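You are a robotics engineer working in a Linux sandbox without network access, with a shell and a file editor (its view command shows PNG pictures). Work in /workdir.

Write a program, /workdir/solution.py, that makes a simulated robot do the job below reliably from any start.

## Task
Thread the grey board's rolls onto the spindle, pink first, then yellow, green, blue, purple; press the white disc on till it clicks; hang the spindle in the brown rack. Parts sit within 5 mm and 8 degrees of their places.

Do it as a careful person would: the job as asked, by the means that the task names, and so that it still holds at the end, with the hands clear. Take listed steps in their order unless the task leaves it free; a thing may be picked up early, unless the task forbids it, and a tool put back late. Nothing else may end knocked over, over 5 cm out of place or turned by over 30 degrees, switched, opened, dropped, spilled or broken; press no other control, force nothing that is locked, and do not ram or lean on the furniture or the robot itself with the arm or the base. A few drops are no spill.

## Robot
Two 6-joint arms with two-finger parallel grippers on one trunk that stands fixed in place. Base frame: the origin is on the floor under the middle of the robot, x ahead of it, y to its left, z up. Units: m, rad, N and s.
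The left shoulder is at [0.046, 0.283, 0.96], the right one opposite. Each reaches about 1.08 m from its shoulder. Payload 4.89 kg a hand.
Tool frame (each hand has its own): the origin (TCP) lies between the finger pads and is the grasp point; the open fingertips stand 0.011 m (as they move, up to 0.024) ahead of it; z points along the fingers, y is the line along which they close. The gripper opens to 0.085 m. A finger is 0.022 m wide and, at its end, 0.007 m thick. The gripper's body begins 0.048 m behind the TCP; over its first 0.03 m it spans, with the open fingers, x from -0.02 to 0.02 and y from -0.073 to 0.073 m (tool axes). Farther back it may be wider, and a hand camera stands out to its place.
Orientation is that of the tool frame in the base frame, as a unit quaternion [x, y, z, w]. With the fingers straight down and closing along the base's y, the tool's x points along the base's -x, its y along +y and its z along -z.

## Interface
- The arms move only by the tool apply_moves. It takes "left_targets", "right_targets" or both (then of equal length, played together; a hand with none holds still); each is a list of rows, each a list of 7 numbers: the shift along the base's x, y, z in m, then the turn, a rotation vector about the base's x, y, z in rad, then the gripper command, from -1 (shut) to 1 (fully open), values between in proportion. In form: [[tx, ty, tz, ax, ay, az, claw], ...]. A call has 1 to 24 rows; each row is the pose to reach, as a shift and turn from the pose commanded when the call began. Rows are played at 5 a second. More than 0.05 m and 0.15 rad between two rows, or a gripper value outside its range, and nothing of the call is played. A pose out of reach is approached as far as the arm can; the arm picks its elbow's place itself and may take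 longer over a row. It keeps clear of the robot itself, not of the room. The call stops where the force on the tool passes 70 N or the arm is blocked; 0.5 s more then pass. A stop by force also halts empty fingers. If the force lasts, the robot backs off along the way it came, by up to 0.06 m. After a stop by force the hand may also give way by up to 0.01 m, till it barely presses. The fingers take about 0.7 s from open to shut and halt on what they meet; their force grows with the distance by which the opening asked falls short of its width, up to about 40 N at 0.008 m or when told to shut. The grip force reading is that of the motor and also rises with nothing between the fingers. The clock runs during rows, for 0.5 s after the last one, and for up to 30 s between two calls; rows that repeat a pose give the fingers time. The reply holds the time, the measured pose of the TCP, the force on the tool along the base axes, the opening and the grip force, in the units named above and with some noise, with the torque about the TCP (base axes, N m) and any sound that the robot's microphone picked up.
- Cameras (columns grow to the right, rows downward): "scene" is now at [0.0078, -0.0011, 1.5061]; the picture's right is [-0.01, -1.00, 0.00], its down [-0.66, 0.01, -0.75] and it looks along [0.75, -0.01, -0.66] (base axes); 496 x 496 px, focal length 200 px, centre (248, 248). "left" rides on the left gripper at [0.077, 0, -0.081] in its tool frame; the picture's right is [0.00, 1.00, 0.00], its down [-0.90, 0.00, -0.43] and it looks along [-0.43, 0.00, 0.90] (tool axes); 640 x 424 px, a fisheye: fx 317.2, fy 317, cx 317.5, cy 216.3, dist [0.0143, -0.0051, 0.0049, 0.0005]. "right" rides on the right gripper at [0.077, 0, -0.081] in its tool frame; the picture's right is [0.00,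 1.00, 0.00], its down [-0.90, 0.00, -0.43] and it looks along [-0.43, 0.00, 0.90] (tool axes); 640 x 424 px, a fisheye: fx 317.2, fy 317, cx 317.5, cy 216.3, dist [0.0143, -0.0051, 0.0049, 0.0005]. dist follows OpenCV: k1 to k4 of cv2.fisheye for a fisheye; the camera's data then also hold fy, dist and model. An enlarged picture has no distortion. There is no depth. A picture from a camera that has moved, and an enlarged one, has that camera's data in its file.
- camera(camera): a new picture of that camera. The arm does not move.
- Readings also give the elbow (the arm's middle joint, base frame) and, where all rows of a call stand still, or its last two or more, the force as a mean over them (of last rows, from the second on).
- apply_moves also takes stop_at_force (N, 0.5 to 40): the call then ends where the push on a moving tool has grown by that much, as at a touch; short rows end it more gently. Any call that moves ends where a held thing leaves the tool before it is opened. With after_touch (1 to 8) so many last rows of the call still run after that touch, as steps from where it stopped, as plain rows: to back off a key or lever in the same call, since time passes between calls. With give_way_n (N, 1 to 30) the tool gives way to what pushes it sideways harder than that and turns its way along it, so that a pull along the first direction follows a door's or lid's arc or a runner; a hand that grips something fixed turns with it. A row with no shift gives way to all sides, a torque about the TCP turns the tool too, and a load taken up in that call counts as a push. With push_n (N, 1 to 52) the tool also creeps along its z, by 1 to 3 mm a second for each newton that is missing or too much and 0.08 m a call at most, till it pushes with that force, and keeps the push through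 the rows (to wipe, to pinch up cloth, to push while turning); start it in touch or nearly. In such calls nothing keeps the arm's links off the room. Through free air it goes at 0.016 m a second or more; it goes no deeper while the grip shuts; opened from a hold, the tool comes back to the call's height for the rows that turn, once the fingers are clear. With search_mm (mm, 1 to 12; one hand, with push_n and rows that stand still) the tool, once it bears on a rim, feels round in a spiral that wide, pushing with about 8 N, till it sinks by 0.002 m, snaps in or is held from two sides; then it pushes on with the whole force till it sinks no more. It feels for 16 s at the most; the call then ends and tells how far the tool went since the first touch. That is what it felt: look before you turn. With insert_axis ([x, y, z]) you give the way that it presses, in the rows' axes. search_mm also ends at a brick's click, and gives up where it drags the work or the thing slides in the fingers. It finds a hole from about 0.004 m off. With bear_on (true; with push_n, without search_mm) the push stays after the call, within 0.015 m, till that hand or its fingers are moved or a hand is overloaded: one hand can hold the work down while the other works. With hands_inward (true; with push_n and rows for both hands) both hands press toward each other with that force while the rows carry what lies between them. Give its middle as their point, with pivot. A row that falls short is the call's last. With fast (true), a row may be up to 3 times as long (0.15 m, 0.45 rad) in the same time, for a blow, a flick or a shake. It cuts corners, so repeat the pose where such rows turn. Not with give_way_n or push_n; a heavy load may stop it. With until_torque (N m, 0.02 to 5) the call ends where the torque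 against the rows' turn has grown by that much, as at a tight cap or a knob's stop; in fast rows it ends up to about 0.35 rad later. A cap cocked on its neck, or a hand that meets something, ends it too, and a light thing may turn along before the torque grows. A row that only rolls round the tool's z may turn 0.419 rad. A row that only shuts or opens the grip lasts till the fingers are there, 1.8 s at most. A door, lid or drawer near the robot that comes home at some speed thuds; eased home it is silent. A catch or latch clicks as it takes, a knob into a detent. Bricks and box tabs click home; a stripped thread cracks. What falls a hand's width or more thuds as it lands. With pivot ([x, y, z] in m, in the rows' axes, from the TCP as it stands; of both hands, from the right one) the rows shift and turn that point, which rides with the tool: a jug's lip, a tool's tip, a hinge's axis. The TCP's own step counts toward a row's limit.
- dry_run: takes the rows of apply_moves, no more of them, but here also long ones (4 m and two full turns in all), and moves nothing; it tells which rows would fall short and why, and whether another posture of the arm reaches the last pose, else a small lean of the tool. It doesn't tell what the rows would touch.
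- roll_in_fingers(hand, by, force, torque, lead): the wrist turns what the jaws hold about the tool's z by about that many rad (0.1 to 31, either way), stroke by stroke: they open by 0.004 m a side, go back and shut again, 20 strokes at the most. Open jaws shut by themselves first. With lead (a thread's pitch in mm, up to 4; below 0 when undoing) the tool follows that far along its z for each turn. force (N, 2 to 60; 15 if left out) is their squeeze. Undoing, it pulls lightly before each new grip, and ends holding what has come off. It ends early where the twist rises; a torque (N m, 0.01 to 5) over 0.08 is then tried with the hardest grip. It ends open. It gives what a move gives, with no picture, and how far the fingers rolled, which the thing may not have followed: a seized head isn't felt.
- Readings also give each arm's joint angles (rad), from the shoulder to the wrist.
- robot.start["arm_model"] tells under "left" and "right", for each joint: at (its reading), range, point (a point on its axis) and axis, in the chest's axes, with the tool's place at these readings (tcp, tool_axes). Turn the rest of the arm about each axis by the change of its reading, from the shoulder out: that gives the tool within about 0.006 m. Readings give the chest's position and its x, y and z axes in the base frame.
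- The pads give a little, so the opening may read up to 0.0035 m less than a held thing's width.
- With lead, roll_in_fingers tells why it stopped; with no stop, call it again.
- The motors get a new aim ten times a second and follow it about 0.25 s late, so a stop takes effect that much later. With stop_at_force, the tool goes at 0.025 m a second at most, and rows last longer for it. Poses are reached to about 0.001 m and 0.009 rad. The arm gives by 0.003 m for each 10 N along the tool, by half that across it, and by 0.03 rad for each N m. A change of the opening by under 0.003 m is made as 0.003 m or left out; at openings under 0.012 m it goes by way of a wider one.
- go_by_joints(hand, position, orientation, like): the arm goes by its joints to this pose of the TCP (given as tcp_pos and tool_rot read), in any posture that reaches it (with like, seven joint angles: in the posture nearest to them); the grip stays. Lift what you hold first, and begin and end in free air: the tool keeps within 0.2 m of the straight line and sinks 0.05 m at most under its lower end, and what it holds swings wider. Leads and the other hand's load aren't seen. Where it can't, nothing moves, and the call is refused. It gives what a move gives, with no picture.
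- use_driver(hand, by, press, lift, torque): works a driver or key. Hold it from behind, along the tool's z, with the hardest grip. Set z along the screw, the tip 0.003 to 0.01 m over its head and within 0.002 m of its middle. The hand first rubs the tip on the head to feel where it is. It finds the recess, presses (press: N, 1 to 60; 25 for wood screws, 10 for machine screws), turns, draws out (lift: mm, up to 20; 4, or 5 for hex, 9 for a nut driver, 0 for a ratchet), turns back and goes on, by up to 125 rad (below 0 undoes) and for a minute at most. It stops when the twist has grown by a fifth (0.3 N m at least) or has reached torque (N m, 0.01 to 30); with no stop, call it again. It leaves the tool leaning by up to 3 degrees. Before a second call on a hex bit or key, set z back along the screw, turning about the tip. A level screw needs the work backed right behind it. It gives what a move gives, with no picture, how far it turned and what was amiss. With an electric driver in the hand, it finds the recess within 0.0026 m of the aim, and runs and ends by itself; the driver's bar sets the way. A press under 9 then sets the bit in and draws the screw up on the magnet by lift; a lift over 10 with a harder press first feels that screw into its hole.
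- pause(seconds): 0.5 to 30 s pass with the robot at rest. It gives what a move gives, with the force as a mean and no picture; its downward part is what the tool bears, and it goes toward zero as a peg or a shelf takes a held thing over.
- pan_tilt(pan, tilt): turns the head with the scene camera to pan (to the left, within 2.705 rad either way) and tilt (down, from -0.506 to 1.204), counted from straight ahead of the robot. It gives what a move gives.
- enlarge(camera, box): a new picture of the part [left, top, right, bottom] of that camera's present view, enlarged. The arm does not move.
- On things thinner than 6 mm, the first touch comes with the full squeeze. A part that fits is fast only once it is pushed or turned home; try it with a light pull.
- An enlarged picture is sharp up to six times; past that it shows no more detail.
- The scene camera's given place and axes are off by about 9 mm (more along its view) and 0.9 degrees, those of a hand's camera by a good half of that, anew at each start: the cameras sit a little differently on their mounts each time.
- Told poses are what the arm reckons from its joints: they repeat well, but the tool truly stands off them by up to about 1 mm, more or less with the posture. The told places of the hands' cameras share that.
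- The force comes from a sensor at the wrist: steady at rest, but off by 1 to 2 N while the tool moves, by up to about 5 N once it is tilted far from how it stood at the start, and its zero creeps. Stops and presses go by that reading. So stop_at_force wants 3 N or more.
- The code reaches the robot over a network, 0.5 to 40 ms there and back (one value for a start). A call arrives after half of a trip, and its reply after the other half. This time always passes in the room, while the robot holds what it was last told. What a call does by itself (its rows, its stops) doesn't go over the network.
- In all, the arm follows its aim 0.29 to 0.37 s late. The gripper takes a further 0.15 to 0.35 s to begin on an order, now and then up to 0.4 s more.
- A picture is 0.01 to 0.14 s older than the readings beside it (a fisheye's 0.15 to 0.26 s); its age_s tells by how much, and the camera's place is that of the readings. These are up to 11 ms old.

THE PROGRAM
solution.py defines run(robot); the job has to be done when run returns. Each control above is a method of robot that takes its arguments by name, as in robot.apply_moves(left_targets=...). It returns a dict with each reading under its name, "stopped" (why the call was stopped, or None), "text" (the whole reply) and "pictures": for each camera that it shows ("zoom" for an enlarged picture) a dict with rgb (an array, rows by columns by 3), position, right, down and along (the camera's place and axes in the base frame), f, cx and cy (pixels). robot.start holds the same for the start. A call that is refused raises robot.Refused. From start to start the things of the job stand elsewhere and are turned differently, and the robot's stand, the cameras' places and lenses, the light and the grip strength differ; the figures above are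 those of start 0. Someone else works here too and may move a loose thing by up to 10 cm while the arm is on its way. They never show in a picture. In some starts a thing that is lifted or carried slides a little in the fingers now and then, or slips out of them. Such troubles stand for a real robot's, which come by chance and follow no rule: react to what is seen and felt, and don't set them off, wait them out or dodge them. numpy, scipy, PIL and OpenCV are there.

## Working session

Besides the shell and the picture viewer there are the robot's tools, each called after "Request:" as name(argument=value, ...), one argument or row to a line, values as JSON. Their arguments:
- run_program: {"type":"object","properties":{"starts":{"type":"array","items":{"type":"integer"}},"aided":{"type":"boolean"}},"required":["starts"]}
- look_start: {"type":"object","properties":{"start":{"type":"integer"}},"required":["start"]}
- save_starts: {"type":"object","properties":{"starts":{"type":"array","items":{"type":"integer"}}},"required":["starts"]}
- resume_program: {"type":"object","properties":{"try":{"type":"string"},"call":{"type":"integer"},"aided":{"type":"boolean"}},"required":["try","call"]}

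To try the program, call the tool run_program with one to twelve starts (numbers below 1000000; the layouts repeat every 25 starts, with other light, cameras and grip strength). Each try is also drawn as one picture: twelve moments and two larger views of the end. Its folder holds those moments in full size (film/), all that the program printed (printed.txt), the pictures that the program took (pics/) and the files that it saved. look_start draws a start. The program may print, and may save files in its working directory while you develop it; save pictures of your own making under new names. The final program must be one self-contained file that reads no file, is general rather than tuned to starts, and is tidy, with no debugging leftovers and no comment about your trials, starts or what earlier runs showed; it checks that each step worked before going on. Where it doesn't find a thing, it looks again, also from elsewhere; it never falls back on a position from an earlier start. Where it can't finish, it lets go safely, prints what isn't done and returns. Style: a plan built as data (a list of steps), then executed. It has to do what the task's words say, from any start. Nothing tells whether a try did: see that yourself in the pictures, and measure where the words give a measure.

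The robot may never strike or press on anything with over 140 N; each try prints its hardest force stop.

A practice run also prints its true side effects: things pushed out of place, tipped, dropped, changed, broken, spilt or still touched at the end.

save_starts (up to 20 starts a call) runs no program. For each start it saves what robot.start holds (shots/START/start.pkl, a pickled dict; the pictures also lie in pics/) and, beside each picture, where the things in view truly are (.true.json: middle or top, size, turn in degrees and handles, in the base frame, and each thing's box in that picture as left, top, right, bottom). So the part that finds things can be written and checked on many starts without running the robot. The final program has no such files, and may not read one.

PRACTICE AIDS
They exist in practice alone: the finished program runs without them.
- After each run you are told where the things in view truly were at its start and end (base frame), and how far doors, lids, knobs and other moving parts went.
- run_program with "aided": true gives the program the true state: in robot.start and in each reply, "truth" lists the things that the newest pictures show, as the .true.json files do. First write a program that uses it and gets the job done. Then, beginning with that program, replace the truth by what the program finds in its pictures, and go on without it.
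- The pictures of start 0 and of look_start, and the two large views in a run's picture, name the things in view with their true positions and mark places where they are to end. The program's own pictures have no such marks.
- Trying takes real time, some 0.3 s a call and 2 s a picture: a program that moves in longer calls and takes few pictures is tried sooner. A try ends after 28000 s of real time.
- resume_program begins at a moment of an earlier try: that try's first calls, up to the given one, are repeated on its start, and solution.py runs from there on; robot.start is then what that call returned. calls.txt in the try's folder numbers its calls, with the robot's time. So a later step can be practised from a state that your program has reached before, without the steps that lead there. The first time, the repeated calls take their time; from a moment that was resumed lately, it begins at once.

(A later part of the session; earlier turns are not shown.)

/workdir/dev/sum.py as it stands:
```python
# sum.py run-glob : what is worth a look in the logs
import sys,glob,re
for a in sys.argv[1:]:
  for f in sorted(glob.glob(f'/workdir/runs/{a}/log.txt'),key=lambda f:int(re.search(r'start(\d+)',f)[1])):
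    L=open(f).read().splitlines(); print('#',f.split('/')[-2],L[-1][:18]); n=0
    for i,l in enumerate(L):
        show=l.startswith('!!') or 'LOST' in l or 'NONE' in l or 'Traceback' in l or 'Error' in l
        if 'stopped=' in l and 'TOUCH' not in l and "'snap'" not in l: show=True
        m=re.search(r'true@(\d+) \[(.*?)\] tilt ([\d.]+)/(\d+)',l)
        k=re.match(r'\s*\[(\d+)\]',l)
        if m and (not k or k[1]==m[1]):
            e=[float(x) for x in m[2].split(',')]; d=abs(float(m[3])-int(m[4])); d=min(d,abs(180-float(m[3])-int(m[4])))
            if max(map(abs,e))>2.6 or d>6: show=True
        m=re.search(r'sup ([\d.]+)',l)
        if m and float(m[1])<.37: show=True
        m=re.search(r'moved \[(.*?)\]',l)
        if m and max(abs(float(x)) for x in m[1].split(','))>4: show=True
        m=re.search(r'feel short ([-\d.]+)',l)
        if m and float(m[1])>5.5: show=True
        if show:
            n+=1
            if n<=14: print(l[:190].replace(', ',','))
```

Request:
run_program(
  starts=[0,2,28,10,13,24],
  aided=true,
)

```text
start 0: the program ran to its end; ended at 588 s after 183 calls; force stops 0; side effects: none; picture: runs/014_start0/film.png
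truly, at the start (base frame, m): walnut tape rack middle [0.881, -0.114, 0.791], turned 92.0 degrees; wooden spindle middle [1.062, -0.05, 0.766], turned 75.0 degrees; pink washi roll middle [0.816, 0.188, 0.766], turned -2.0 degrees; yellow washi roll middle [0.979, -0.296, 0.765], turned -82.0 degrees; green washi roll middle [0.792, 0.091, 0.766], turned -64.0 degrees; blue washi roll middle [0.748, -0.045, 0.766], turned 141.0 degrees; purple washi roll middle [0.774, -0.128, 0.766], turned -24.0 degrees; end disc middle [0.972, -0.173, 0.762], turned 9.0 degrees; grey craft board middle [0.848, -0.082, 0.761], turned -88.0 degrees
truly, at the end (base frame, m): walnut tape rack middle [0.881, -0.114, 0.791], turned 92.0 degrees; wooden spindle middle [1.062, -0.05, 0.766], turned 75.0 degrees; pink washi roll middle [0.816, 0.188, 0.766], turned -2.0 degrees; yellow washi roll middle [0.979, -0.296, 0.765], turned -82.0 degrees; green washi roll middle [0.792, 0.091, 0.766], turned -64.0 degrees; blue washi roll middle [0.748, -0.045, 0.766], turned 141.0 degrees; purple washi roll middle [0.774, -0.128, 0.766], turned -24.0 degrees; end disc middle [0.972, -0.173, 0.762], turned 9.0 degrees
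truly, parts that move: bead page marker turns from -100 (shut) to 100 (open) degrees: 0.4 at the start, 0.4 to 0.4 on the way, 0.4 at the end; bead page marker turns from -100 (shut) to 100 (open) degrees: 0.4 at the start, 0.4 to 0.4 on the way, 0.4 at the end; bead page marker turns from -100 (shut) to 100 (open) degrees: 0.4 at the start, 0.4 to 0.4 on the way, 0.4 at the end; squared page turns from 0 (shut) to 180 (open) degrees: 180 at the start, 180 to 180 on the way, 180 at the end; page marker knot turns from -85 (shut) to 85 (open) degrees: -0 at the start, -0 to -0 on the way, -0 at the end
stand the spindle in the board's socket: neither hand can take the spindle as it lies
stand the spindle in the board's socket: neither hand can take the spindle as it lies
stand the spindle in the board's socket: neither hand can take the spindle as it lies
stand the spindle in the board's socket: neither hand can take the spindle as it lies
stand the spindle in the board's socket: neither hand can take the spindle as it lies
stand the spindle in the board's socket: neither hand can take the spindle as it lies
not done: stand the spindle in the board's socket; thread the pink roll; thread the yellow roll; thread the green roll; thread the blue roll; thread the purple roll; set the white disc on; press the disc till it clicks; hang the spindle in the rack

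start 2: the program ran to its end; ended at 527 s after 163 calls; force stops 0; side effects: none; picture: runs/014_start2/film.png
truly, at the start (base frame, m): walnut tape rack middle [0.729, -0.1, 0.791], turned -13.0 degrees; wooden spindle middle [0.946, -0.049, 0.766], turned 89.0 degrees; pink washi roll middle [0.858, 0.156, 0.766], turned -39.0 degrees; yellow washi roll middle [0.816, -0.26, 0.766], turned 88.0 degrees; green washi roll middle [0.653, 0.161, 0.766], turned -114.0 degrees; blue washi roll middle [0.674, -0.201, 0.766], turned 45.0 degrees; purple washi roll middle [0.697, -0.002, 0.766], turned -55.0 degrees; end disc middle [0.681, -0.289, 0.761], turned 60.0 degrees; grey craft board middle [0.75, 0.01, 0.761], turned -90.0 degrees
truly, at the end (base frame, m): walnut tape rack middle [0.729, -0.1, 0.791], turned -13.0 degrees; wooden spindle middle [0.946, -0.049, 0.766], turned 89.0 degrees; pink washi roll middle [0.858, 0.156, 0.766], turned -39.0 degrees; yellow washi roll middle [0.816, -0.26, 0.766], turned 88.0 degrees; green washi roll middle [0.653, 0.161, 0.766], turned -114.0 degrees; blue washi roll middle [0.674, -0.201, 0.766], turned 45.0 degrees; purple washi roll middle [0.697, -0.002, 0.766], turned -55.0 degrees; end disc middle [0.681, -0.289, 0.761], turned 60.0 degrees
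truly, parts that move: bead page marker turns from -100 (shut) to 100 (open) degrees: 0.4 at the start, 0.4 to 0.4 on the way, 0.4 at the end; bead page marker turns from -100 (shut) to 100 (open) degrees: 0.4 at the start, 0.4 to 0.4 on the way, 0.4 at the end; bead page marker turns from -100 (shut) to 100 (open) degrees: 0.4 at the start, 0.4 to 0.4 on the way, 0.4 at the end; squared page turns from 0 (shut) to 180 (open) degrees: 180 at the start, 180 to 180 on the way, 180 at the end
stand the spindle in the board's socket: neither hand can take the spindle as it lies
stand the spindle in the board's socket: neither hand can take the spindle as it lies
stand the spindle in the board's socket: neither hand can take the spindle as it lies
stand the spindle in the board's socket: neither hand can take the spindle as it lies
stand the spindle in the board's socket: neither hand can take the spindle as it lies
stand the spindle in the board's socket: neither hand can take the spindle as it lies
not done: stand the spindle in the board's socket; thread the pink roll; thread the yellow roll; thread the green roll; thread the blue roll; thread the purple roll; set the white disc on; press the disc till it clicks; hang the spindle in the rack

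start 28: the program ran to its end; ended at 647 s after 276 calls; force stops 0; side effects: none; picture: runs/014_start28/film.png
truly, at the start (base frame, m): walnut tape rack middle [0.909, -0.186, 0.791], turned 56.0 degrees; wooden spindle middle [0.773, -0.116, 0.787], turned 154.0 degrees; pink washi roll middle [0.698, -0.092, 0.766], turned 80.0 degrees; yellow washi roll middle [0.781, -0.121, 0.766], turned -150.0 degrees; green washi roll middle [0.793, -0.207, 0.766], turned -163.0 degrees; blue washi roll middle [0.894, -0.037, 0.766], turned 74.0 degrees; purple washi roll middle [0.739, 0.144, 0.766], turned 41.0 degrees; end disc middle [0.684, 0.044, 0.762], turned -111.0 degrees
truly, at the end (base frame, m): walnut tape rack middle [0.916, -0.191, 0.791], turned 61.0 degrees; wooden spindle middle [0.915, -0.191, 0.805], turned 151.0 degrees; pink washi roll middle [0.932, -0.162, 0.804], turned -29.0 degrees; yellow washi roll middle [0.924, -0.175, 0.804], turned 151.0 degrees; green washi roll middle [0.917, -0.189, 0.804], turned -28.0 degrees; blue washi roll middle [0.908, -0.203, 0.804], turned 151.0 degrees; purple washi roll middle [0.901, -0.217, 0.804], turned -29.0 degrees; end disc middle [0.895, -0.227, 0.805], turned 151.0 degrees
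truly, parts that move: bead page marker turns from -100 (shut) to 100 (open) degrees: 0.4 at the start, 0.4 to 0.4 on the way, 0.4 at the end; bead page marker turns from -100 (shut) to 100 (open) degrees: 0.4 at the start, 0.4 to 0.4 on the way, 0.4 at the end; bead page marker turns from -100 (shut) to 100 (open) degrees: 0.4 at the start, 0.4 to 0.4 on the way, 0.4 at the end; squared page turns from 0 (shut) to 180 (open) degrees: 180 at the start, 180 to 180 on the way, 180 at the end; journal front cover turns from 0 (shut) to 180 (open) degrees: 180 at the start, 180 to 180 on the way, 180 at the end
thread the purple roll: the purple lies otherwise than it seemed
hang the spindle in the rack: the spindle does not sit right on the rack
done

start 10: the program ran to its end; ended at 414 s after 198 calls; force stops 0; side effects: none; picture: runs/014_start10/film.png
truly, at the start (base frame, m): walnut tape rack middle [0.847, -0.31, 0.791], turned -107.0 degrees; wooden spindle middle [0.657, -0.427, 0.816], turned -149.0 degrees; pink washi roll middle [0.646, -0.06, 0.766], turned -48.0 degrees; yellow washi roll middle [0.778, -0.458, 0.766], turned 88.0 degrees; green washi roll middle [0.848, 0.014, 0.766], turned -177.0 degrees; blue washi roll middle [0.652, -0.237, 0.766], turned -114.0 degrees; purple washi roll middle [0.785, 0.031, 0.766], turned -2.0 degrees; end disc middle [0.749, -0.263, 0.763], turned -16.0 degrees; grey craft board middle [0.745, -0.202, 0.761], turned -91.0 degrees
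truly, at the end (base frame, m): walnut tape rack middle [0.847, -0.31, 0.791], turned -107.0 degrees; wooden spindle middle [0.847, -0.309, 0.805], turned -17.0 degrees; pink washi roll middle [0.837, -0.342, 0.804], turned 163.0 degrees; yellow washi roll middle [0.842, -0.328, 0.804], turned -17.0 degrees; green washi roll middle [0.846, -0.311, 0.804], turned 163.0 degrees; blue washi roll middle [0.851, -0.296, 0.804], turned 163.0 degrees; purple washi roll middle [0.856, -0.282, 0.804], turned -17.0 degrees; end disc middle [0.859, -0.27, 0.805], turned -17.0 degrees
truly, parts that move: bead page marker turns from -100 (shut) to 100 (open) degrees: 0.4 at the start, 0.4 to 0.4 on the way, 0.4 at the end; bead page marker turns from -100 (shut) to 100 (open) degrees: 0.4 at the start, 0.4 to 0.4 on the way, 0.4 at the end; squared page turns from 0 (shut) to 180 (open) degrees: 180 at the start, 180 to 180 on the way, 180 at the end; bead page marker turns from -100 (shut) to 100 (open) degrees: 0.4 at the start, 0.4 to 0.4 on the way, 0.4 at the end; checked page turns from 0 (shut) to 180 (open) degrees: -0 at the start, -0 to -0 on the way, -0 at the end; tea-stained page turns from 0 (shut) to 180 (open) degrees: -0 at the start, -0 to -0 on the way, -0 at the end
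done

start 13: the program ran to its end; ended at 473 s after 210 calls; force stops 0; side effects: none; picture: runs/014_start13/film.png
truly, at the start (base frame, m): walnut tape rack middle [0.875, -0.129, 0.791], turned 161.0 degrees; wooden spindle middle [0.628, -0.224, 0.807], turned -155.0 degrees; pink washi roll middle [0.637, -0.003, 0.766], turned -169.0 degrees; yellow washi roll middle [0.712, -0.039, 0.766], turned 178.0 degrees; green washi roll middle [0.737, 0.233, 0.766], turned 57.0 degrees; blue washi roll middle [0.626, -0.097, 0.764], turned 3.0 degrees; purple washi roll middle [0.685, 0.139, 0.766], turned 147.0 degrees; end disc middle [0.868, 0.05, 0.763], turned -11.0 degrees; grey craft board middle [0.752, -0.025, 0.761], turned -90.0 degrees; black journal pen middle [0.897, 0.344, 0.755], turned -88.0 degrees; wide script tape roll middle [0.975, -0.301, 0.77], turned -121.0 degrees; double-sided tape roll middle [0.938, -0.388, 0.754], turned 177.0 degrees; pen cap middle [0.899, 0.29, 0.756], turned -88.0 degrees; small kraft tape roll middle [1.01, -0.274, 0.756], turned -168.0 degrees; meadow sticker photo middle [0.966, 0.373, 0.751], turned -90.0 degrees; beach sticker photo middle [0.966, 0.457, 0.751], turned -90.0 degrees
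truly, at the end (base frame, m): walnut tape rack middle [0.875, -0.129, 0.791], turned 161.0 degrees; wooden spindle middle [0.877, -0.128, 0.804], turned -118.0 degrees; pink washi roll middle [0.908, -0.139, 0.799], turned -159.0 degrees; yellow washi roll middle [0.894, -0.134, 0.801], turned -109.0 degrees; green washi roll middle [0.878, -0.129, 0.803], turned 64.0 degrees; blue washi roll middle [0.864, -0.124, 0.805], turned -92.0 degrees; purple washi roll middle [0.849, -0.119, 0.807], turned 78.0 degrees; end disc middle [0.838, -0.115, 0.809], turned -111.0 degrees
truly, parts that move: bead page marker turns from -100 (shut) to 100 (open) degrees: 0.4 at the start, 0.4 to 0.4 on the way, 0.4 at the end; bead page marker turns from -100 (shut) to 100 (open) degrees: 0.4 at the start, 0.4 to 0.4 on the way, 0.4 at the end; bead page marker turns from -100 (shut) to 100 (open) degrees: 0.4 at the start, 0.4 to 0.4 on the way, 0.4 at the end; squared page turns from 0 (shut) to 180 (open) degrees: 180 at the start, 180 to 180 on the way, 180 at the end; journal front cover turns from 0 (shut) to 180 (open) degrees: 180 at the start, 180 to 180 on the way, 180 at the end
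done

start 24: the program ran to its end; ended at 660 s after 278 calls; force stops 0; side effects: none; picture: runs/014_start24/film.png
truly, at the start (base frame, m): walnut tape rack middle [0.814, -0.193, 0.791], turned -109.0 degrees; wooden spindle middle [0.628, 0.191, 0.807], turned -85.0 degrees; pink washi roll middle [0.768, 0.141, 0.766], turned -131.0 degrees; yellow washi roll middle [0.869, -0.338, 0.763], turned 102.0 degrees; green washi roll middle [0.869, -0.03, 0.765], turned -4.0 degrees; blue washi roll middle [0.654, -0.056, 0.766], turned 30.0 degrees; purple washi roll middle [0.698, 0.072, 0.766], turned 68.0 degrees; end disc middle [0.703, -0.294, 0.763], turned -174.0 degrees; grey craft board middle [0.747, -0.05, 0.761], turned -91.0 degrees
truly, at the end (base frame, m): walnut tape rack middle [0.814, -0.193, 0.791], turned -109.0 degrees; wooden spindle middle [0.814, -0.192, 0.805], turned 161.0 degrees; pink washi roll middle [0.803, -0.224, 0.804], turned -19.0 degrees; yellow washi roll middle [0.808, -0.21, 0.804], turned 161.0 degrees; green washi roll middle [0.813, -0.194, 0.804], turned -19.0 degrees; blue washi roll middle [0.818, -0.18, 0.804], turned -19.0 degrees; purple washi roll middle [0.823, -0.165, 0.804], turned 161.0 degrees; end disc middle [0.827, -0.153, 0.805], turned 161.0 degrees
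truly, parts that move: bead page marker turns from -100 (shut) to 100 (open) degrees: 0.4 at the start, 0.4 to 0.4 on the way, 0.4 at the end; bead page marker turns from -100 (shut) to 100 (open) degrees: 0.4 at the start, 0.4 to 0.4 on the way, 0.4 at the end; bead page marker turns from -100 (shut) to 100 (open) degrees: 0.4 at the start, 0.4 to 0.4 on the way, 0.4 at the end; squared page turns from 0 (shut) to 180 (open) degrees: 180 at the start, 180 to 180 on the way, 180 at the end; journal front cover turns from 0 (shut) to 180 (open) degrees: 180 at the start, 180 to 180 on the way, 180 at the end
thread the green roll: the green is not where it was
thread the green roll: the green lies otherwise than it seemed
done
```

```bash
cd /workdir; python3 dev/sum.py '014_start*' | cut -c1-220 | head -150; wc -l src/*
```

```text
# 014_start0 cpu 194 calls 183 
!! [49] TROUBLE neither hand can take the spindle as it lies
!! [77] TROUBLE neither hand can take the spindle as it lies
!! [103] TROUBLE neither hand can take the spindle as it lies
!! [129] TROUBLE neither hand can take the spindle as it lies
!! [155] TROUBLE neither hand can take the spindle as it lies
!! [182] TROUBLE neither hand can take the spindle as it lies
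# 014_start2 cpu 167 calls 163 
!! [32] TROUBLE neither hand can take the spindle as it lies
!! [58] TROUBLE neither hand can take the spindle as it lies
!! [84] TROUBLE neither hand can take the spindle as it lies
!! [110] TROUBLE neither hand can take the spindle as it lies
!! [136] TROUBLE neither hand can take the spindle as it lies
!! [162] TROUBLE neither hand can take the spindle as it lies
# 014_start10 cpu 22 calls 198 [
# 014_start13 cpu 25 calls 210 [
  [46] track#2 spindle sup 0.54 n2 moved [0.3,0.5,-7.5] turned 0.4 true@46 [-0.0,0.8,0.1] tilt 0.4/0 
# 014_start24 cpu 45 calls 278 [
!! [94-95] SHIFT green [39.0,52.0,-8.0] yaw 19.0 tilt 0
  [96] track#13 green sup 0.07 n6 moved [-13.1,2.0,2.0] turned 11.2 true@96 [-51.8,-50.6,10.3] tilt 24.5/0 LOST
!! [96] TROUBLE the green is not where it was
  [123] track#15 green sup 0.24 n6 moved [-8.9,2.3,-16.8] turned 31.2 true@123 [-47.6,-50.3,-8.5] tilt 53.4/0 LOST
!! [129] TROUBLE the green lies otherwise than it seemed
# 014_start28 cpu 40 calls 276 [
  [48] feel short 12.0 off [0.1,0.1,12.0] F [0.6,-4.2,-4.6]
!! [146] TROUBLE the purple lies otherwise than it seemed
  [233] track#38 spindle sup 0.51 n2 moved [6.6,0.6,1.2] turned 2.5 true@233 [8.6,-0.3,2.2] tilt 3.3/0 
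  [242] track#39 spindle sup 0.62 n2 moved [-2.5,4.4,4.6] turned 1.8 true@242 [0.2,-1.3,0.6] tilt 91.7/91 
!! [246-247] SHIFT rack [7.0,-5.0,0.0] yaw 5.0 tilt 0
!! [246-247] SHIFT spindle [5.0,-5.0,0.0] yaw 185.0 tilt 90
  [248] track#41 spindle sup 0.56 n1 moved [4.7,-5.3,1.8] turned 4.2 true@248 [0.2,-2.0,1.4] tilt 90.0/90 
!! [248] TROUBLE the spindle does not sit right on the rack
  [275] track#42 rack sup 0.49 n2 moved [5.9,-4.7,1.5] turned 0.8 true@275 [0.5,-1.3,1.6] tilt 0.8/0 
   13 src/00_head.py
  192 src/10_geometry.py
   42 src/20_shapes.py
  210 src/30_vision.py
  257 src/35_find.py
  110 src/40_arm.py
  109 src/50_hand.py
  269 src/60_plan.py
  274 src/70_job.py
   39 src/80_run.py
   96 src/90_debug.py
 1611 total
```

```bash
cd /workdir; cat src/00_head.py src/10_geometry.py src/20_shapes.py
```

```text
"""Threads five tape rolls onto a spindle, presses its end disc on and hangs it in the rack."""

import functools
import itertools
from dataclasses import dataclass

import cv2
import numpy as np
from scipy import ndimage
from scipy.spatial import ConvexHull
from scipy.spatial.transform import Rotation


# ---------------------------------------------------------------- frames

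UP = np.array([0.0, 0.0, 1.0])
MM = 0.001


def unit(v):
    v = np.asarray(v, float)
    return v / (np.linalg.norm(v, axis=-1, keepdims=True) + 1e-12)


def turn(rotvec):
    return Rotation.from_rotvec(np.asarray(rotvec, float)).as_matrix()


def turn_between(a, b):
    """The smallest rotation that takes direction a to direction b."""
    return turn(unit(np.cross(a, b)) * angle_between(a, b))


def angle_between(a, b):
    return float(np.arctan2(np.linalg.norm(np.cross(a, b)), np.dot(a, b)))


def rotvec_of(matrix):
    return Rotation.from_matrix(matrix).as_rotvec()


def frame(place=(0, 0, 0), axes=None):
    pose = np.eye(4)
    pose[:3, 3] = place
    if axes is not None:
        pose[:3, :3] = axes
    return pose


def frame_along(place, axis):
    """A frame at place whose z is axis."""
    axis = unit(axis)
    side = unit(np.cross([0, 1, 0] if abs(axis[1]) < 0.9 else [1, 0, 0], axis))
    return frame(place, np.column_stack([side, np.cross(axis, side), axis]))


def inverse(pose):
    return frame(-pose[:3, :3].T @ pose[:3, 3], pose[:3, :3].T)


def shifted(pose, shift):
    return frame(pose[:3, 3] + shift, pose[:3, :3])


def nudged(pose, step):
    """The pose shifted by step[:3] and turned about its own origin by step[3:]."""
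    return frame(pose[:3, 3] + step[:3], turn(step[3:]) @ pose[:3, :3])


def to_world(pose, points):
    return np.asarray(points) @ pose[:3, :3].T + pose[:3, 3]


def to_local(pose, points):
    return (np.asarray(points) - pose[:3, 3]) @ pose[:3, :3]


def grid_points(low, high, step):
    return np.stack(np.meshgrid(*(np.arange(a, b + step / 2, step) for a, b in zip(low, high)), indexing="ij"), -1)


# ---------------------------------------------------------------- solids

def outline_distance(u, v, corners):
    """Signed distance of the points (u, v) from a polygon, negative inside."""
    nearest = np.full(np.shape(u), np.inf)
    inside = np.zeros(np.shape(u), bool)
    for (au, av), (bu, bv) in zip(corners, np.roll(corners, -1, 0)):
        du, dv, eu, ev = u - au, v - av, bu - au, bv - av
        t = np.clip((du * eu + dv * ev) / (eu * eu + ev * ev), 0, 1)
        nearest = np.minimum(nearest, (du - t * eu) ** 2 + (dv - t * ev) ** 2)
        if ev:
            inside ^= ((av > v) != (bv > v)) & (du < dv * eu / ev)
    return np.where(inside, -1, 1) * np.sqrt(nearest)


def line_samples(a, b, step):
    a, b = np.asarray(a, float), np.asarray(b, float)
    count = max(1, round(np.linalg.norm(b - a) / step))
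    points = a + (b - a) * ((np.arange(count) + 0.5) / count)[:, None]
    return points, np.tile(unit(b - a), (count, 1))


class Lathe:
    """A solid turned about z, from its (radius, z) outline in mm. A loose one has play on its thing."""

    def __init__(self, outline, tint=None, loose=False):
        self.outline, self.tint, self.loose = np.array(outline, float) * MM, tint, loose
        self.section = self.outline.copy()
        self.section[self.section[:, 0] == 0, 0] = -0.1
        (_, low), (radius, high) = self.outline.min(axis=0), self.outline.max(axis=0)
        self.bounds = np.array([(-radius, -radius, low), (radius, radius, high)])

    def distance(self, p):
        return outline_distance(np.hypot(p[..., 0], p[..., 1]), p[..., 2], self.section)

    def edges(self, eye, step):
        """Points and tangents of the rims, and of the silhouette as seen from eye."""
        bearing, away = np.arctan2(eye[1], eye[0]), np.hypot(eye[0], eye[1])
        for (r, z), (next_r, next_z) in zip(self.outline, np.roll(self.outline, -1, 0)):
            if r == 0:
                continue
            a = np.linspace(0, 2 * np.pi, max(16, round(6.28 * r / step)), endpoint=False)
            yield (np.column_stack([r * np.cos(a), r * np.sin(a), np.full_like(a, z)]),
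                   np.column_stack([-np.sin(a), np.cos(a), np.zeros_like(a)]))
            if r == next_r and next_z > z and away > 1.2 * r:
                for a in bearing + np.arccos(r / away) * np.array([-1, 1]):
                    x, y = r * np.cos(a), r * np.sin(a)
                    yield line_samples((x, y, z), (x, y, next_z), step)


class Prism:
    """A solid drawn along x between two ends, from its (y, z) outline in mm."""

    def __init__(self, outline, ends, tint=None):
        self.outline, self.tint, self.loose = np.array(outline, float) * MM, tint, False
        self.ends = np.array(sorted(ends), float) * MM
        self.bounds = np.column_stack([self.ends, [self.outline.min(axis=0), self.outline.max(axis=0)]])

    def distance(self, p):
        across = outline_distance(p[..., 1], p[..., 2], self.outline)
        along = np.maximum(self.ends[0] - p[..., 0], p[..., 0] - self.ends[1])
        outside = np.hypot(np.maximum(across, 0), np.maximum(along, 0))
        return outside + np.minimum(np.maximum(across, along), 0)

    def edges(self, eye, step):
        for a, b in zip(self.outline, np.roll(self.outline, -1, 0)):
            yield line_samples((self.ends[0], *a), (self.ends[1], *a), step)
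            for x in self.ends:
                yield line_samples((x, *a), (x, *b), step)


def block(x, y, z, tint=None):
    """A box from its ranges in mm."""
    return Prism([(y[0], z[0]), (y[1], z[0]), (y[1], z[1]), (y[0], z[1])], x, tint)


class Thing:
    """A rigid thing: its solids and where it is."""

    def __init__(self, name, solids, pose):
        self.name, self.solids, self.pose = name, solids, pose
        corners = np.vstack([solid.bounds for solid in solids])
        self.bounds = np.array([corners.min(axis=0), corners.max(axis=0)])
        self.is_round = all(isinstance(solid, Lathe) for solid in solids)

    @property
    def place(self):
        return self.pose[:3, 3]

    @property
    def axis(self):
        return self.pose[:3, 2]

    @property
    def middle(self):
        return to_world(self.pose, self.bounds.mean(axis=0))

    def at(self, pose):
        return Thing(self.name, self.solids, pose)

    def flipped(self):
        """Turned end for end about its middle."""
        return self.at(self.pose @ frame(2 * self.bounds.mean(axis=0), turn((np.pi, 0, 0))))

    def turned(self, rotvec):
        """Turned about its middle."""
        return self.at(frame(self.middle, turn(rotvec)) @ frame(-self.middle) @ self.pose)

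    def distance(self, points, within=np.inf):
        """Signed distance from its surface; beyond within it is only a lower bound."""
        local = to_local(self.pose, points)
        gaps = np.linalg.norm(local - np.clip(local, *self.bounds), axis=-1)
        near = gaps <= within
        if near.any():
            gaps[near] = np.min([solid.distance(local[near]) for solid in self.solids], axis=0)
        return gaps

    def edges(self, eye, step, loose=True):
        local_eye = to_local(self.pose, eye)
        found = [e for solid in self.solids if loose or not solid.loose for e in solid.edges(local_eye, step)]
        points, tangents = (np.concatenate(part) for part in zip(*found))
        return to_world(self.pose, points), tangents @ self.pose[:3, :3].T


# ---------------------------------------------------------------- the things of the job (mm)

COLOURS = ("pink", "yellow", "green", "blue", "purple")

TINTS = {  # hue and its spread in degrees, then the ranges of saturation and of value beside the mat's 0.4
    "pink": (354, 13, (0.24, 0.6), (0.25, 9)),
    "yellow": (44, 7, (0.62, 9), (0.25, 9)),
    "green": (112, 24, (0.28, 9), (0.12, 9)),
    "blue": (216, 14, (0.28, 9), (0.15, 9)),
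    "purple": (284, 22, (0.24, 9), (0.15, 9)),
    "beech": (33, 6, (0.36, 0.66), (0.24, 9)),
    "walnut": (25, 7, (0.28, 0.75), (0.06, 0.48)),
}

ROLL_WIDTH, ROLL_RADIUS, BARREL_RADIUS, DISC_RADIUS = 15 * MM, 21.5 * MM, 13.5 * MM, 20 * MM
PIN_LENGTH, FLANGE_TOP, DISC_SEAT, SPINDLE_LENGTH = 11.8 * MM, 16 * MM, 94 * MM, 115 * MM
DISC_WIDTH, SOCKET_HEIGHT, HANG_HEIGHT, BOARD_THICKNESS = 9 * MM, 14 * MM, 46 * MM, 8.7 * MM


def roll_shape(colour, lift=0):
    face = (14.9, 16.55, 21.5)
    return Lathe([(r, lift) for r in face] + [(r, lift + 15) for r in reversed(face)], colour, loose=lift > 0)


def disc_shape(lift=0):
    return Lathe([(5.25, lift), (20, lift), (20, lift + 7.9), (19.1, lift + 9), (5.25, lift + 9)])


HALF_UPRIGHT = [(30, 12.3), (26, 41), (17.8, 65), (9, 65), (5.7, 58.6), (5.7, 41)]
UPRIGHT = HALF_UPRIGHT + [(-y, z) for y, z in reversed(HALF_UPRIGHT)]
SHAPES = {
    **{colour: [roll_shape(colour)] for colour in COLOURS},
    "disc": [disc_shape()],
    "socket": [Lathe([(5.5, 0), (26, 0), (26, 13), (25, 14), (5.5, 14)])],
    "spindle": [Lathe([(0, 0), (4, 0), (5, 1), (5, 11.8), (19.5, 11.8), (19.5, 16), (13.5, 16), (13.5, 92),
                       (11.4, 94), (5, 94), (5, 113.8), (3.9, 115), (0, 115)], "beech")],
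    "rack": [block((-62.5, 62.5), (-36, 36), (0, 12.3), "walnut"),
             Prism(UPRIGHT, (47, 56.5), "walnut"), Prism(UPRIGHT, (-47, -56.5), "walnut")],
    "board": [block((-117.5, 117.5), (-290, 290), (-8.7, -1.3)), block((-113.5, 113.5), (-286, 286), (-1.3, 0))],
}
```

```bash
cd /workdir; cat src/60_plan.py
```

```text
# ---------------------------------------------------------------- choosing ways and grips

RELEASE_GAP = 4 * MM
DESK = [block((-2000, 2000), (-2000, 2000), (-100, -8.7)), block((-117.5, 117.5), (-290, 290), (-50, 0))]
CLUTTER = [block((190, 900), (-900, 900), (-50, 32))]


class Space:
    """The known things as obstacles."""

    def __init__(self, board, things):
        self.board = board
        self.things = [Thing("ground", DESK, board.pose), *things]
        self.clutter = Thing("clutter", CLUTTER, board.pose)

    def without(self, name):
        return Space(self.board, [thing for thing in self.things[1:] if thing.name != name])

    def room(self, side, pose, opening, load=None, beside=(), caution=1):
        """From 1 for plenty of room at a pose down to 0 or less where the arm touches or can't reach.

        The things named in beside are those that the hand is meant to work close to.
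        """
        stance = posture(side, pose)
        if stance.ease <= 0:
            return stance.ease
        pads, rest = hand_balls(round(opening, 3))
        carried = np.zeros((0, 3)) if load is None else load.edges(np.zeros(3), 8 * MM)[0]
        centres = np.vstack([to_world(pose, np.vstack([carried, pads[:, :3], rest[:, :3]])), stance.balls[:, :3]])
        radii = np.concatenate([np.zeros(len(carried)), pads[:, 3], rest[:, 3], stance.balls[:, 3]])
        counts = [len(carried), len(pads), len(rest), len(stance.balls)]
        wanted, close = (np.repeat(gaps, counts) * MM for gaps in ([5, 5, 8, 20], [np.nan, 0.7, 4, 15]))
        bulky = radii > 10 * MM
        room = min(stance.ease, np.min(self.clutter.distance(centres[bulky]) - radii[bulky]) / (10 * MM))
        for thing in self.things:
            gaps = thing.distance(centres, within=0.11) - radii
            room = min(room, np.nanmin(gaps / (close if thing.name in beside else caution * wanted)))
        return room

    def least_room(self, side, poses, floor, *more, **options):
        """The least room along the poses; gives up once it is under floor."""
        least = 1
        for pose in poses:
            least = min(least, self.room(side, pose, *more, **options))
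            if least <= floor:
                break
        return least

    def route(self, hand, goal):
        """Legs of poses that take a hand to the goal over everything, with a load as low as it safely goes."""
        side, start, opening = hand.side, hand.aim, max(hand.opening, hand.asked)
        options = dict(load=hand.load, caution=3)
        enough = 0.9 * min(self.room(side, pose, opening, **options) for pose in (start, goal))
        short = np.linalg.norm((goal - start)[:3, 3]) < 0.07
        heights = (0, 0.07, 0.11, 0.15, 0.19, 0.24, 0.3) if short or hand.load else (0.18, 0.24, 0.3)
        best, chosen = min(0, enough - 0.1), None
        for height in heights:
            stops = [start, *(raised(side, pose, self.board.place[2] + height) for pose in (start, goal)), goal]
            legs = [swing(side, a, b) for a, b in zip(stops, stops[1:]) if a is not b]
            room = self.least_room(side, itertools.chain(*legs), best, opening, **options)
            if room > best:
                best, chosen = room, legs
            if best >= max(enough, 0):
                break
        if chosen is None:
            raise Trouble(f"no clear way for the {hand.name} hand")
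        return chosen


def raised(side, pose, height):
    """The pose lifted to a height, and drawn in toward the shoulder where the reach asks for it."""
    if pose[2, 3] >= height:
        return pose
    lifted = shifted(pose, (height - pose[2, 3]) * UP)
    inward = unit((SHOULDER * [1, side, 1] - pose[:3, 3]) * (1 - UP))
    choices = [shifted(lifted, 0.015 * i * inward) for i in range(10)]
    return max(choices, key=lambda choice: min(posture(side, choice).ease, 0.6))


def viewpoint(space, hand, target, heading, lean, distance):
    """A free pose of the hand whose camera faces the target from as near that side as it can."""
    wanted = tool_axes(heading, lean) @ CAMERA_MOUNT[:3, :3]
    choices = [tool_axes(heading + aside, lean + more) for aside in range(-120, 121, 20) for more in range(-10, 41, 10)]
    for axes in sorted(choices, key=lambda axes: -np.sum((axes @ CAMERA_MOUNT[:3, :3] * wanted) @ [0.2, 0.2, 1])):
        pose = frame(target - axes @ to_world(CAMERA_MOUNT, distance * UP), axes)
        if space.room(hand.side, pose, hand.opening, hand.load, caution=4) > 0.6:
            return pose
    return None


@dataclass
class Grip:
    pose: np.ndarray     # of the tool, in the thing's frame
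    width: float
    gap: float           # between each open finger and the thing
    standoff: float      # how far back along the fingers the last look is taken
    cost: float


def ring_grips(radius, leans):
    """Grips across a ring, the fingers' lowest corner just above its lower face."""
    for (lean, cost), (height, gap, more) in itertools.product(leans, ((1.5, 7, 0), (1.5, 4, 0.25), (4, 5, 0.4))):
        axes, way = tool_axes(0, lean), np.copysign(1, lean)
        corner = np.array([-way * max(11 - 0.15 * abs(lean), 3), 0, height]) * MM
        place = corner - axes @ (way * PAD_HALF_WIDTH, 0, fingertip(2 * radius))
        yield Grip(frame(place, axes), 2 * radius, gap * MM, 0.05, cost + more)


def shaft_grips(radius, leans, heights):
    """Grips across the spindle at some heights, the fingertips reaching past its axis."""
    for (lean, cost), (i, height), (depth, gap, more) in itertools.product(
            leans, enumerate(heights), ((11, 11, 0), (7, 6, 0.25))):
        axes = tool_axes(0, lean)
        place = height * MM * UP - axes[:, 2] * (fingertip(2 * radius) - depth * MM)
        yield Grip(frame(place, axes), 2 * radius, gap * MM, 0.085, cost + more + 0.06 * i)


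def pressing_grips(leans):
    """Poses over the spindle with a fingertip on the disc at either side of the pin."""
    for lean, cost in leans:
        axes = tool_axes(0, lean)
        place = (DISC_SEAT + DISC_WIDTH + 5 * MM) * UP - axes @ (np.sign(lean) * PAD_HALF_WIDTH, 0, fingertip(0))
        yield Grip(frame(place, axes), 10 * MM, 4 * MM, 0.05, cost)


ALL_LEANS = [(lean * way, abs(lean - 90) / 300) for way in (-1, 1) for lean in range(20, 161, 14)]
ROLL_GRIPS = list(ring_grips(ROLL_RADIUS, [(-25, 0), (-35, 0.1), (25, 0.3), (-45, 0.3), (-60, 0.5)]))
DISC_GRIPS = list(ring_grips(DISC_RADIUS, [(-15, 0), (-25, 0.1), (0, 0.15), (20, 0.3), (-40, 0.4), (-60, 0.6)]))
BARE_GRIPS = list(shaft_grips(BARREL_RADIUS, [(-25, 0), (25, 0.1), (-65, 0.2), (45, 0.2), (-80, 0.3), (-45, 0.35),
                                              (60, 0.35)], (62, 76, 48)))
LOADED_GRIPS = list(shaft_grips(ROLL_RADIUS, [(60, 0), (52, 0.05), (68, 0.1), (45, 0.2), (-65, 0.4), (-75, 0.4),
                                              (80, 0.3), (-55, 0.5), (-90, 0.5)], (61, 69, 53)))
BARE_SHIFTING_GRIPS = list(shaft_grips(BARREL_RADIUS, ALL_LEANS, (52, 40, 72, 30)))
LOADED_SHIFTING_GRIPS = list(shaft_grips(ROLL_RADIUS, ALL_LEANS, (61,)))
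PRESSING_GRIPS = list(pressing_grips([(0, 0), (-12, 0.1), (12, 0.15), (-25, 0.25), (25, 0.3), (-40, 0.5)]))


@dataclass
class Seat:
    """Where a thing is to go."""
    host: Thing          # what takes it; the way in runs down this thing's axis
    poses: list          # of the thing in the host's frame, best first; its spin is free
    entry: float         # the length of the way in
    leeway: float        # how far short of home it may be let go

    def holds(self, thing):
        homes = [thing.at(self.host.pose @ pose) for pose in self.poses]
        return any(np.linalg.norm(home.middle - thing.middle) < 5 * MM and home.axis @ thing.axis > 0.985
                   for home in homes)


def ring_seat(spindle, ring, lift, leeway):
    """The seat of a ring on the spindle, either face up."""
    home = ring.at(frame(lift * UP))
    return Seat(spindle, [home.pose, home.flipped().pose], SPINDLE_LENGTH + 6 * MM - lift, leeway)


def spins(pose, tool):
    """Even turns about the axis of a thing at pose, one of which leaves the jaws of the tool on it level."""
    first = np.arctan2(pose[2, 1], pose[2, 0]) - np.arctan2(tool[1, 1], tool[0, 1])
    return [frame(axes=turn(UP * (first + angle))) for angle in np.radians(np.arange(0, 360, 15))]


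def grasp_room(space, side, thing, grip, pose, floor=0):
    """The room for coming in along the fingers to a grasp at pose and shutting them."""
    opening = grip.width + 2 * grip.gap
    backs = (fingertip(grip.width) - fingertip(opening), -grip.standoff, -0.015, -0.035)
    poses = [pose @ frame(back * UP) for back in backs] + [shifted(pose, 0.025 * UP)]
    return space.least_room(side, poses, floor, opening, beside=("ground", thing.name))


def best_grasp(space, side, thing, grip, floor):
    """The room and the tool's pose in the thing's frame, for the best spin of a grip."""
    best, chosen = floor, None
    tools = [grip.pose]
    if thing.name != "spindle" and thing.axis[2] < 0.6:
        tools.append(thing.at(np.eye(4)).flipped().pose @ grip.pose)
    choices = [spin @ tool for tool in tools for spin in spins(thing.pose, tool)]
    for choice in sorted(choices, key=lambda choice: awkwardness(side, thing.pose @ choice)):
        room = grasp_room(space, side, thing, grip, thing.pose @ choice, best)
        if room > best:
            best, chosen = room, choice
        if best > 0.95:
            break
    return best, chosen


def best_seating(space, side, load, width, seat, floor):
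    """The room and the thing's pose in the host's frame, for the best way of seating a load."""
    best, chosen = floor, None
    for rank, pose in enumerate(seat.poses):
        tools = [(seat.host.pose @ pose @ spin @ inverse(load.pose), pose @ spin)
                 for spin in spins(seat.host.pose @ pose, inverse(load.pose))]
        for tool, choice in sorted(tools, key=lambda pair: awkwardness(side, pair[0])):
            poses = [shifted(tool, part * seat.entry * seat.host.axis) for part in (0, 1, 0.5)]
            room = space.least_room(side, poses, best, width + 2 * RELEASE_GAP, load, beside=("ground", seat.host.name))
            if room * 0.97 ** rank > best:
                best, chosen = room * 0.97 ** rank, choice
            if best > 0.9:
                return best, chosen
    return best, chosen


def awkwardness(side, pose):
    stance = posture(side, pose)
    return abs(stance.wrist[2]) + 0.1 * abs(stance.wrist[3]) + 0.5 * abs(stance.wrist[1] - 0.4) - 2 * stance.ease


def choose_grasp(space, hands, thing, grips, seat):
    """The hand, grip and tool pose (in the thing's frame) that suit the pick and the seat, if any; or None."""
    best, chosen = -np.inf, None
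    rest = space.without(thing.name)
    hands = sorted(hands, key=lambda hand: -hand.side * (thing.middle[1] + (seat.host.place[1] if seat else 0)))
    for grip, hand in itertools.product(sorted(grips, key=lambda grip: grip.cost), hands):
        floor = max(best + grip.cost + 0.04, 0.1)
        if floor >= 1:
            break
        room, pose = best_grasp(space, hand.side, thing, grip, floor)
        if seat and pose is not None:
            room = min(room, best_seating(rest, hand.side, thing.at(inverse(pose)), grip.width, seat, floor)[0])
        if room > floor:
            best, chosen = room - grip.cost, (hand, grip, pose)
    return chosen


def resting_places(space, thing):
    """Poses in which a thing lies just over the board, those farthest from the other things first."""
    if thing.name == "spindle":
        slope = 0.079 if len(thing.solids) == 1 else 0
        rests = [turn(UP * heading) @ turn((0, np.pi / 2 + slope, 0)) for heading in np.radians(range(0, 360, 30))]
    else:
        rests = [np.eye(3), turn((np.pi, 0, 0))]
    spots = grid_points((-0.06, -0.22, 0), (0.06, 0.22, 0), 0.02).reshape(-1, 3)
    found = []
    for axes in rests:
        points = thing.at(frame(axes=axes)).edges(np.zeros(3), 6 * MM)[0]
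        offset = -np.append(points.mean(axis=0)[:2], points[:, 2].min() - 3 * MM)
        points = to_world(space.board.pose, (points + offset)[::6] + spots[:, None])
        gaps = np.min([other.distance(points, 0.03).min(axis=1) for other in space.things[1:]], axis=0)
        found += [(gaps[i], frame(spots[i] + offset, axes)) for i in np.argsort(-gaps)[:12:4]]
    return [pose for _, pose in sorted(found, key=lambda pair: -pair[0])]


def viewing_pose(space, hand, mouth, host):
    """A pose near the mouth of a seat from which the fingers and their load hide little of the host."""
    lens, points = hand.lens(), host.edges(mouth[:3, 3], 6 * MM)[0]
    points = points[::len(points) // 120 + 1]
    lens.cover(hand.load.edges(lens.eye, 4 * MM)[0])
    back = -unit(mouth[:3, 0] * (1 - UP))

    def merit(choice):
        far, angle, up = choice
        local = to_local(shifted(mouth, far * turn(UP * angle) @ back + up * UP), points)
        return lens.sees(lens.project(local)).mean() - 4 * (far + up) - 0.02 * abs(angle)

    choices = itertools.product((0.02, 0.035, 0.05, 0.07, 0.09), np.radians(range(-135, 181, 45)), (0.012, 0.04))
    for far, angle, up in sorted(choices, key=merit, reverse=True):
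        pose = shifted(mouth, far * turn(UP * angle) @ back + up * UP)
        if space.room(hand.side, pose, hand.opening, hand.load) > 0.5:
            return pose
    return mouth


def way_out(space, hand, direction):
    """The nearest pose along the direction where the open hand stands clear of everything."""
    choices = [shifted(hand.aim, far * direction) for far in np.arange(0.04, 0.125, 0.01)]
    return max(choices, key=lambda pose: min(space.room(hand.side, pose, hand.opening, caution=3), 0.9))
```

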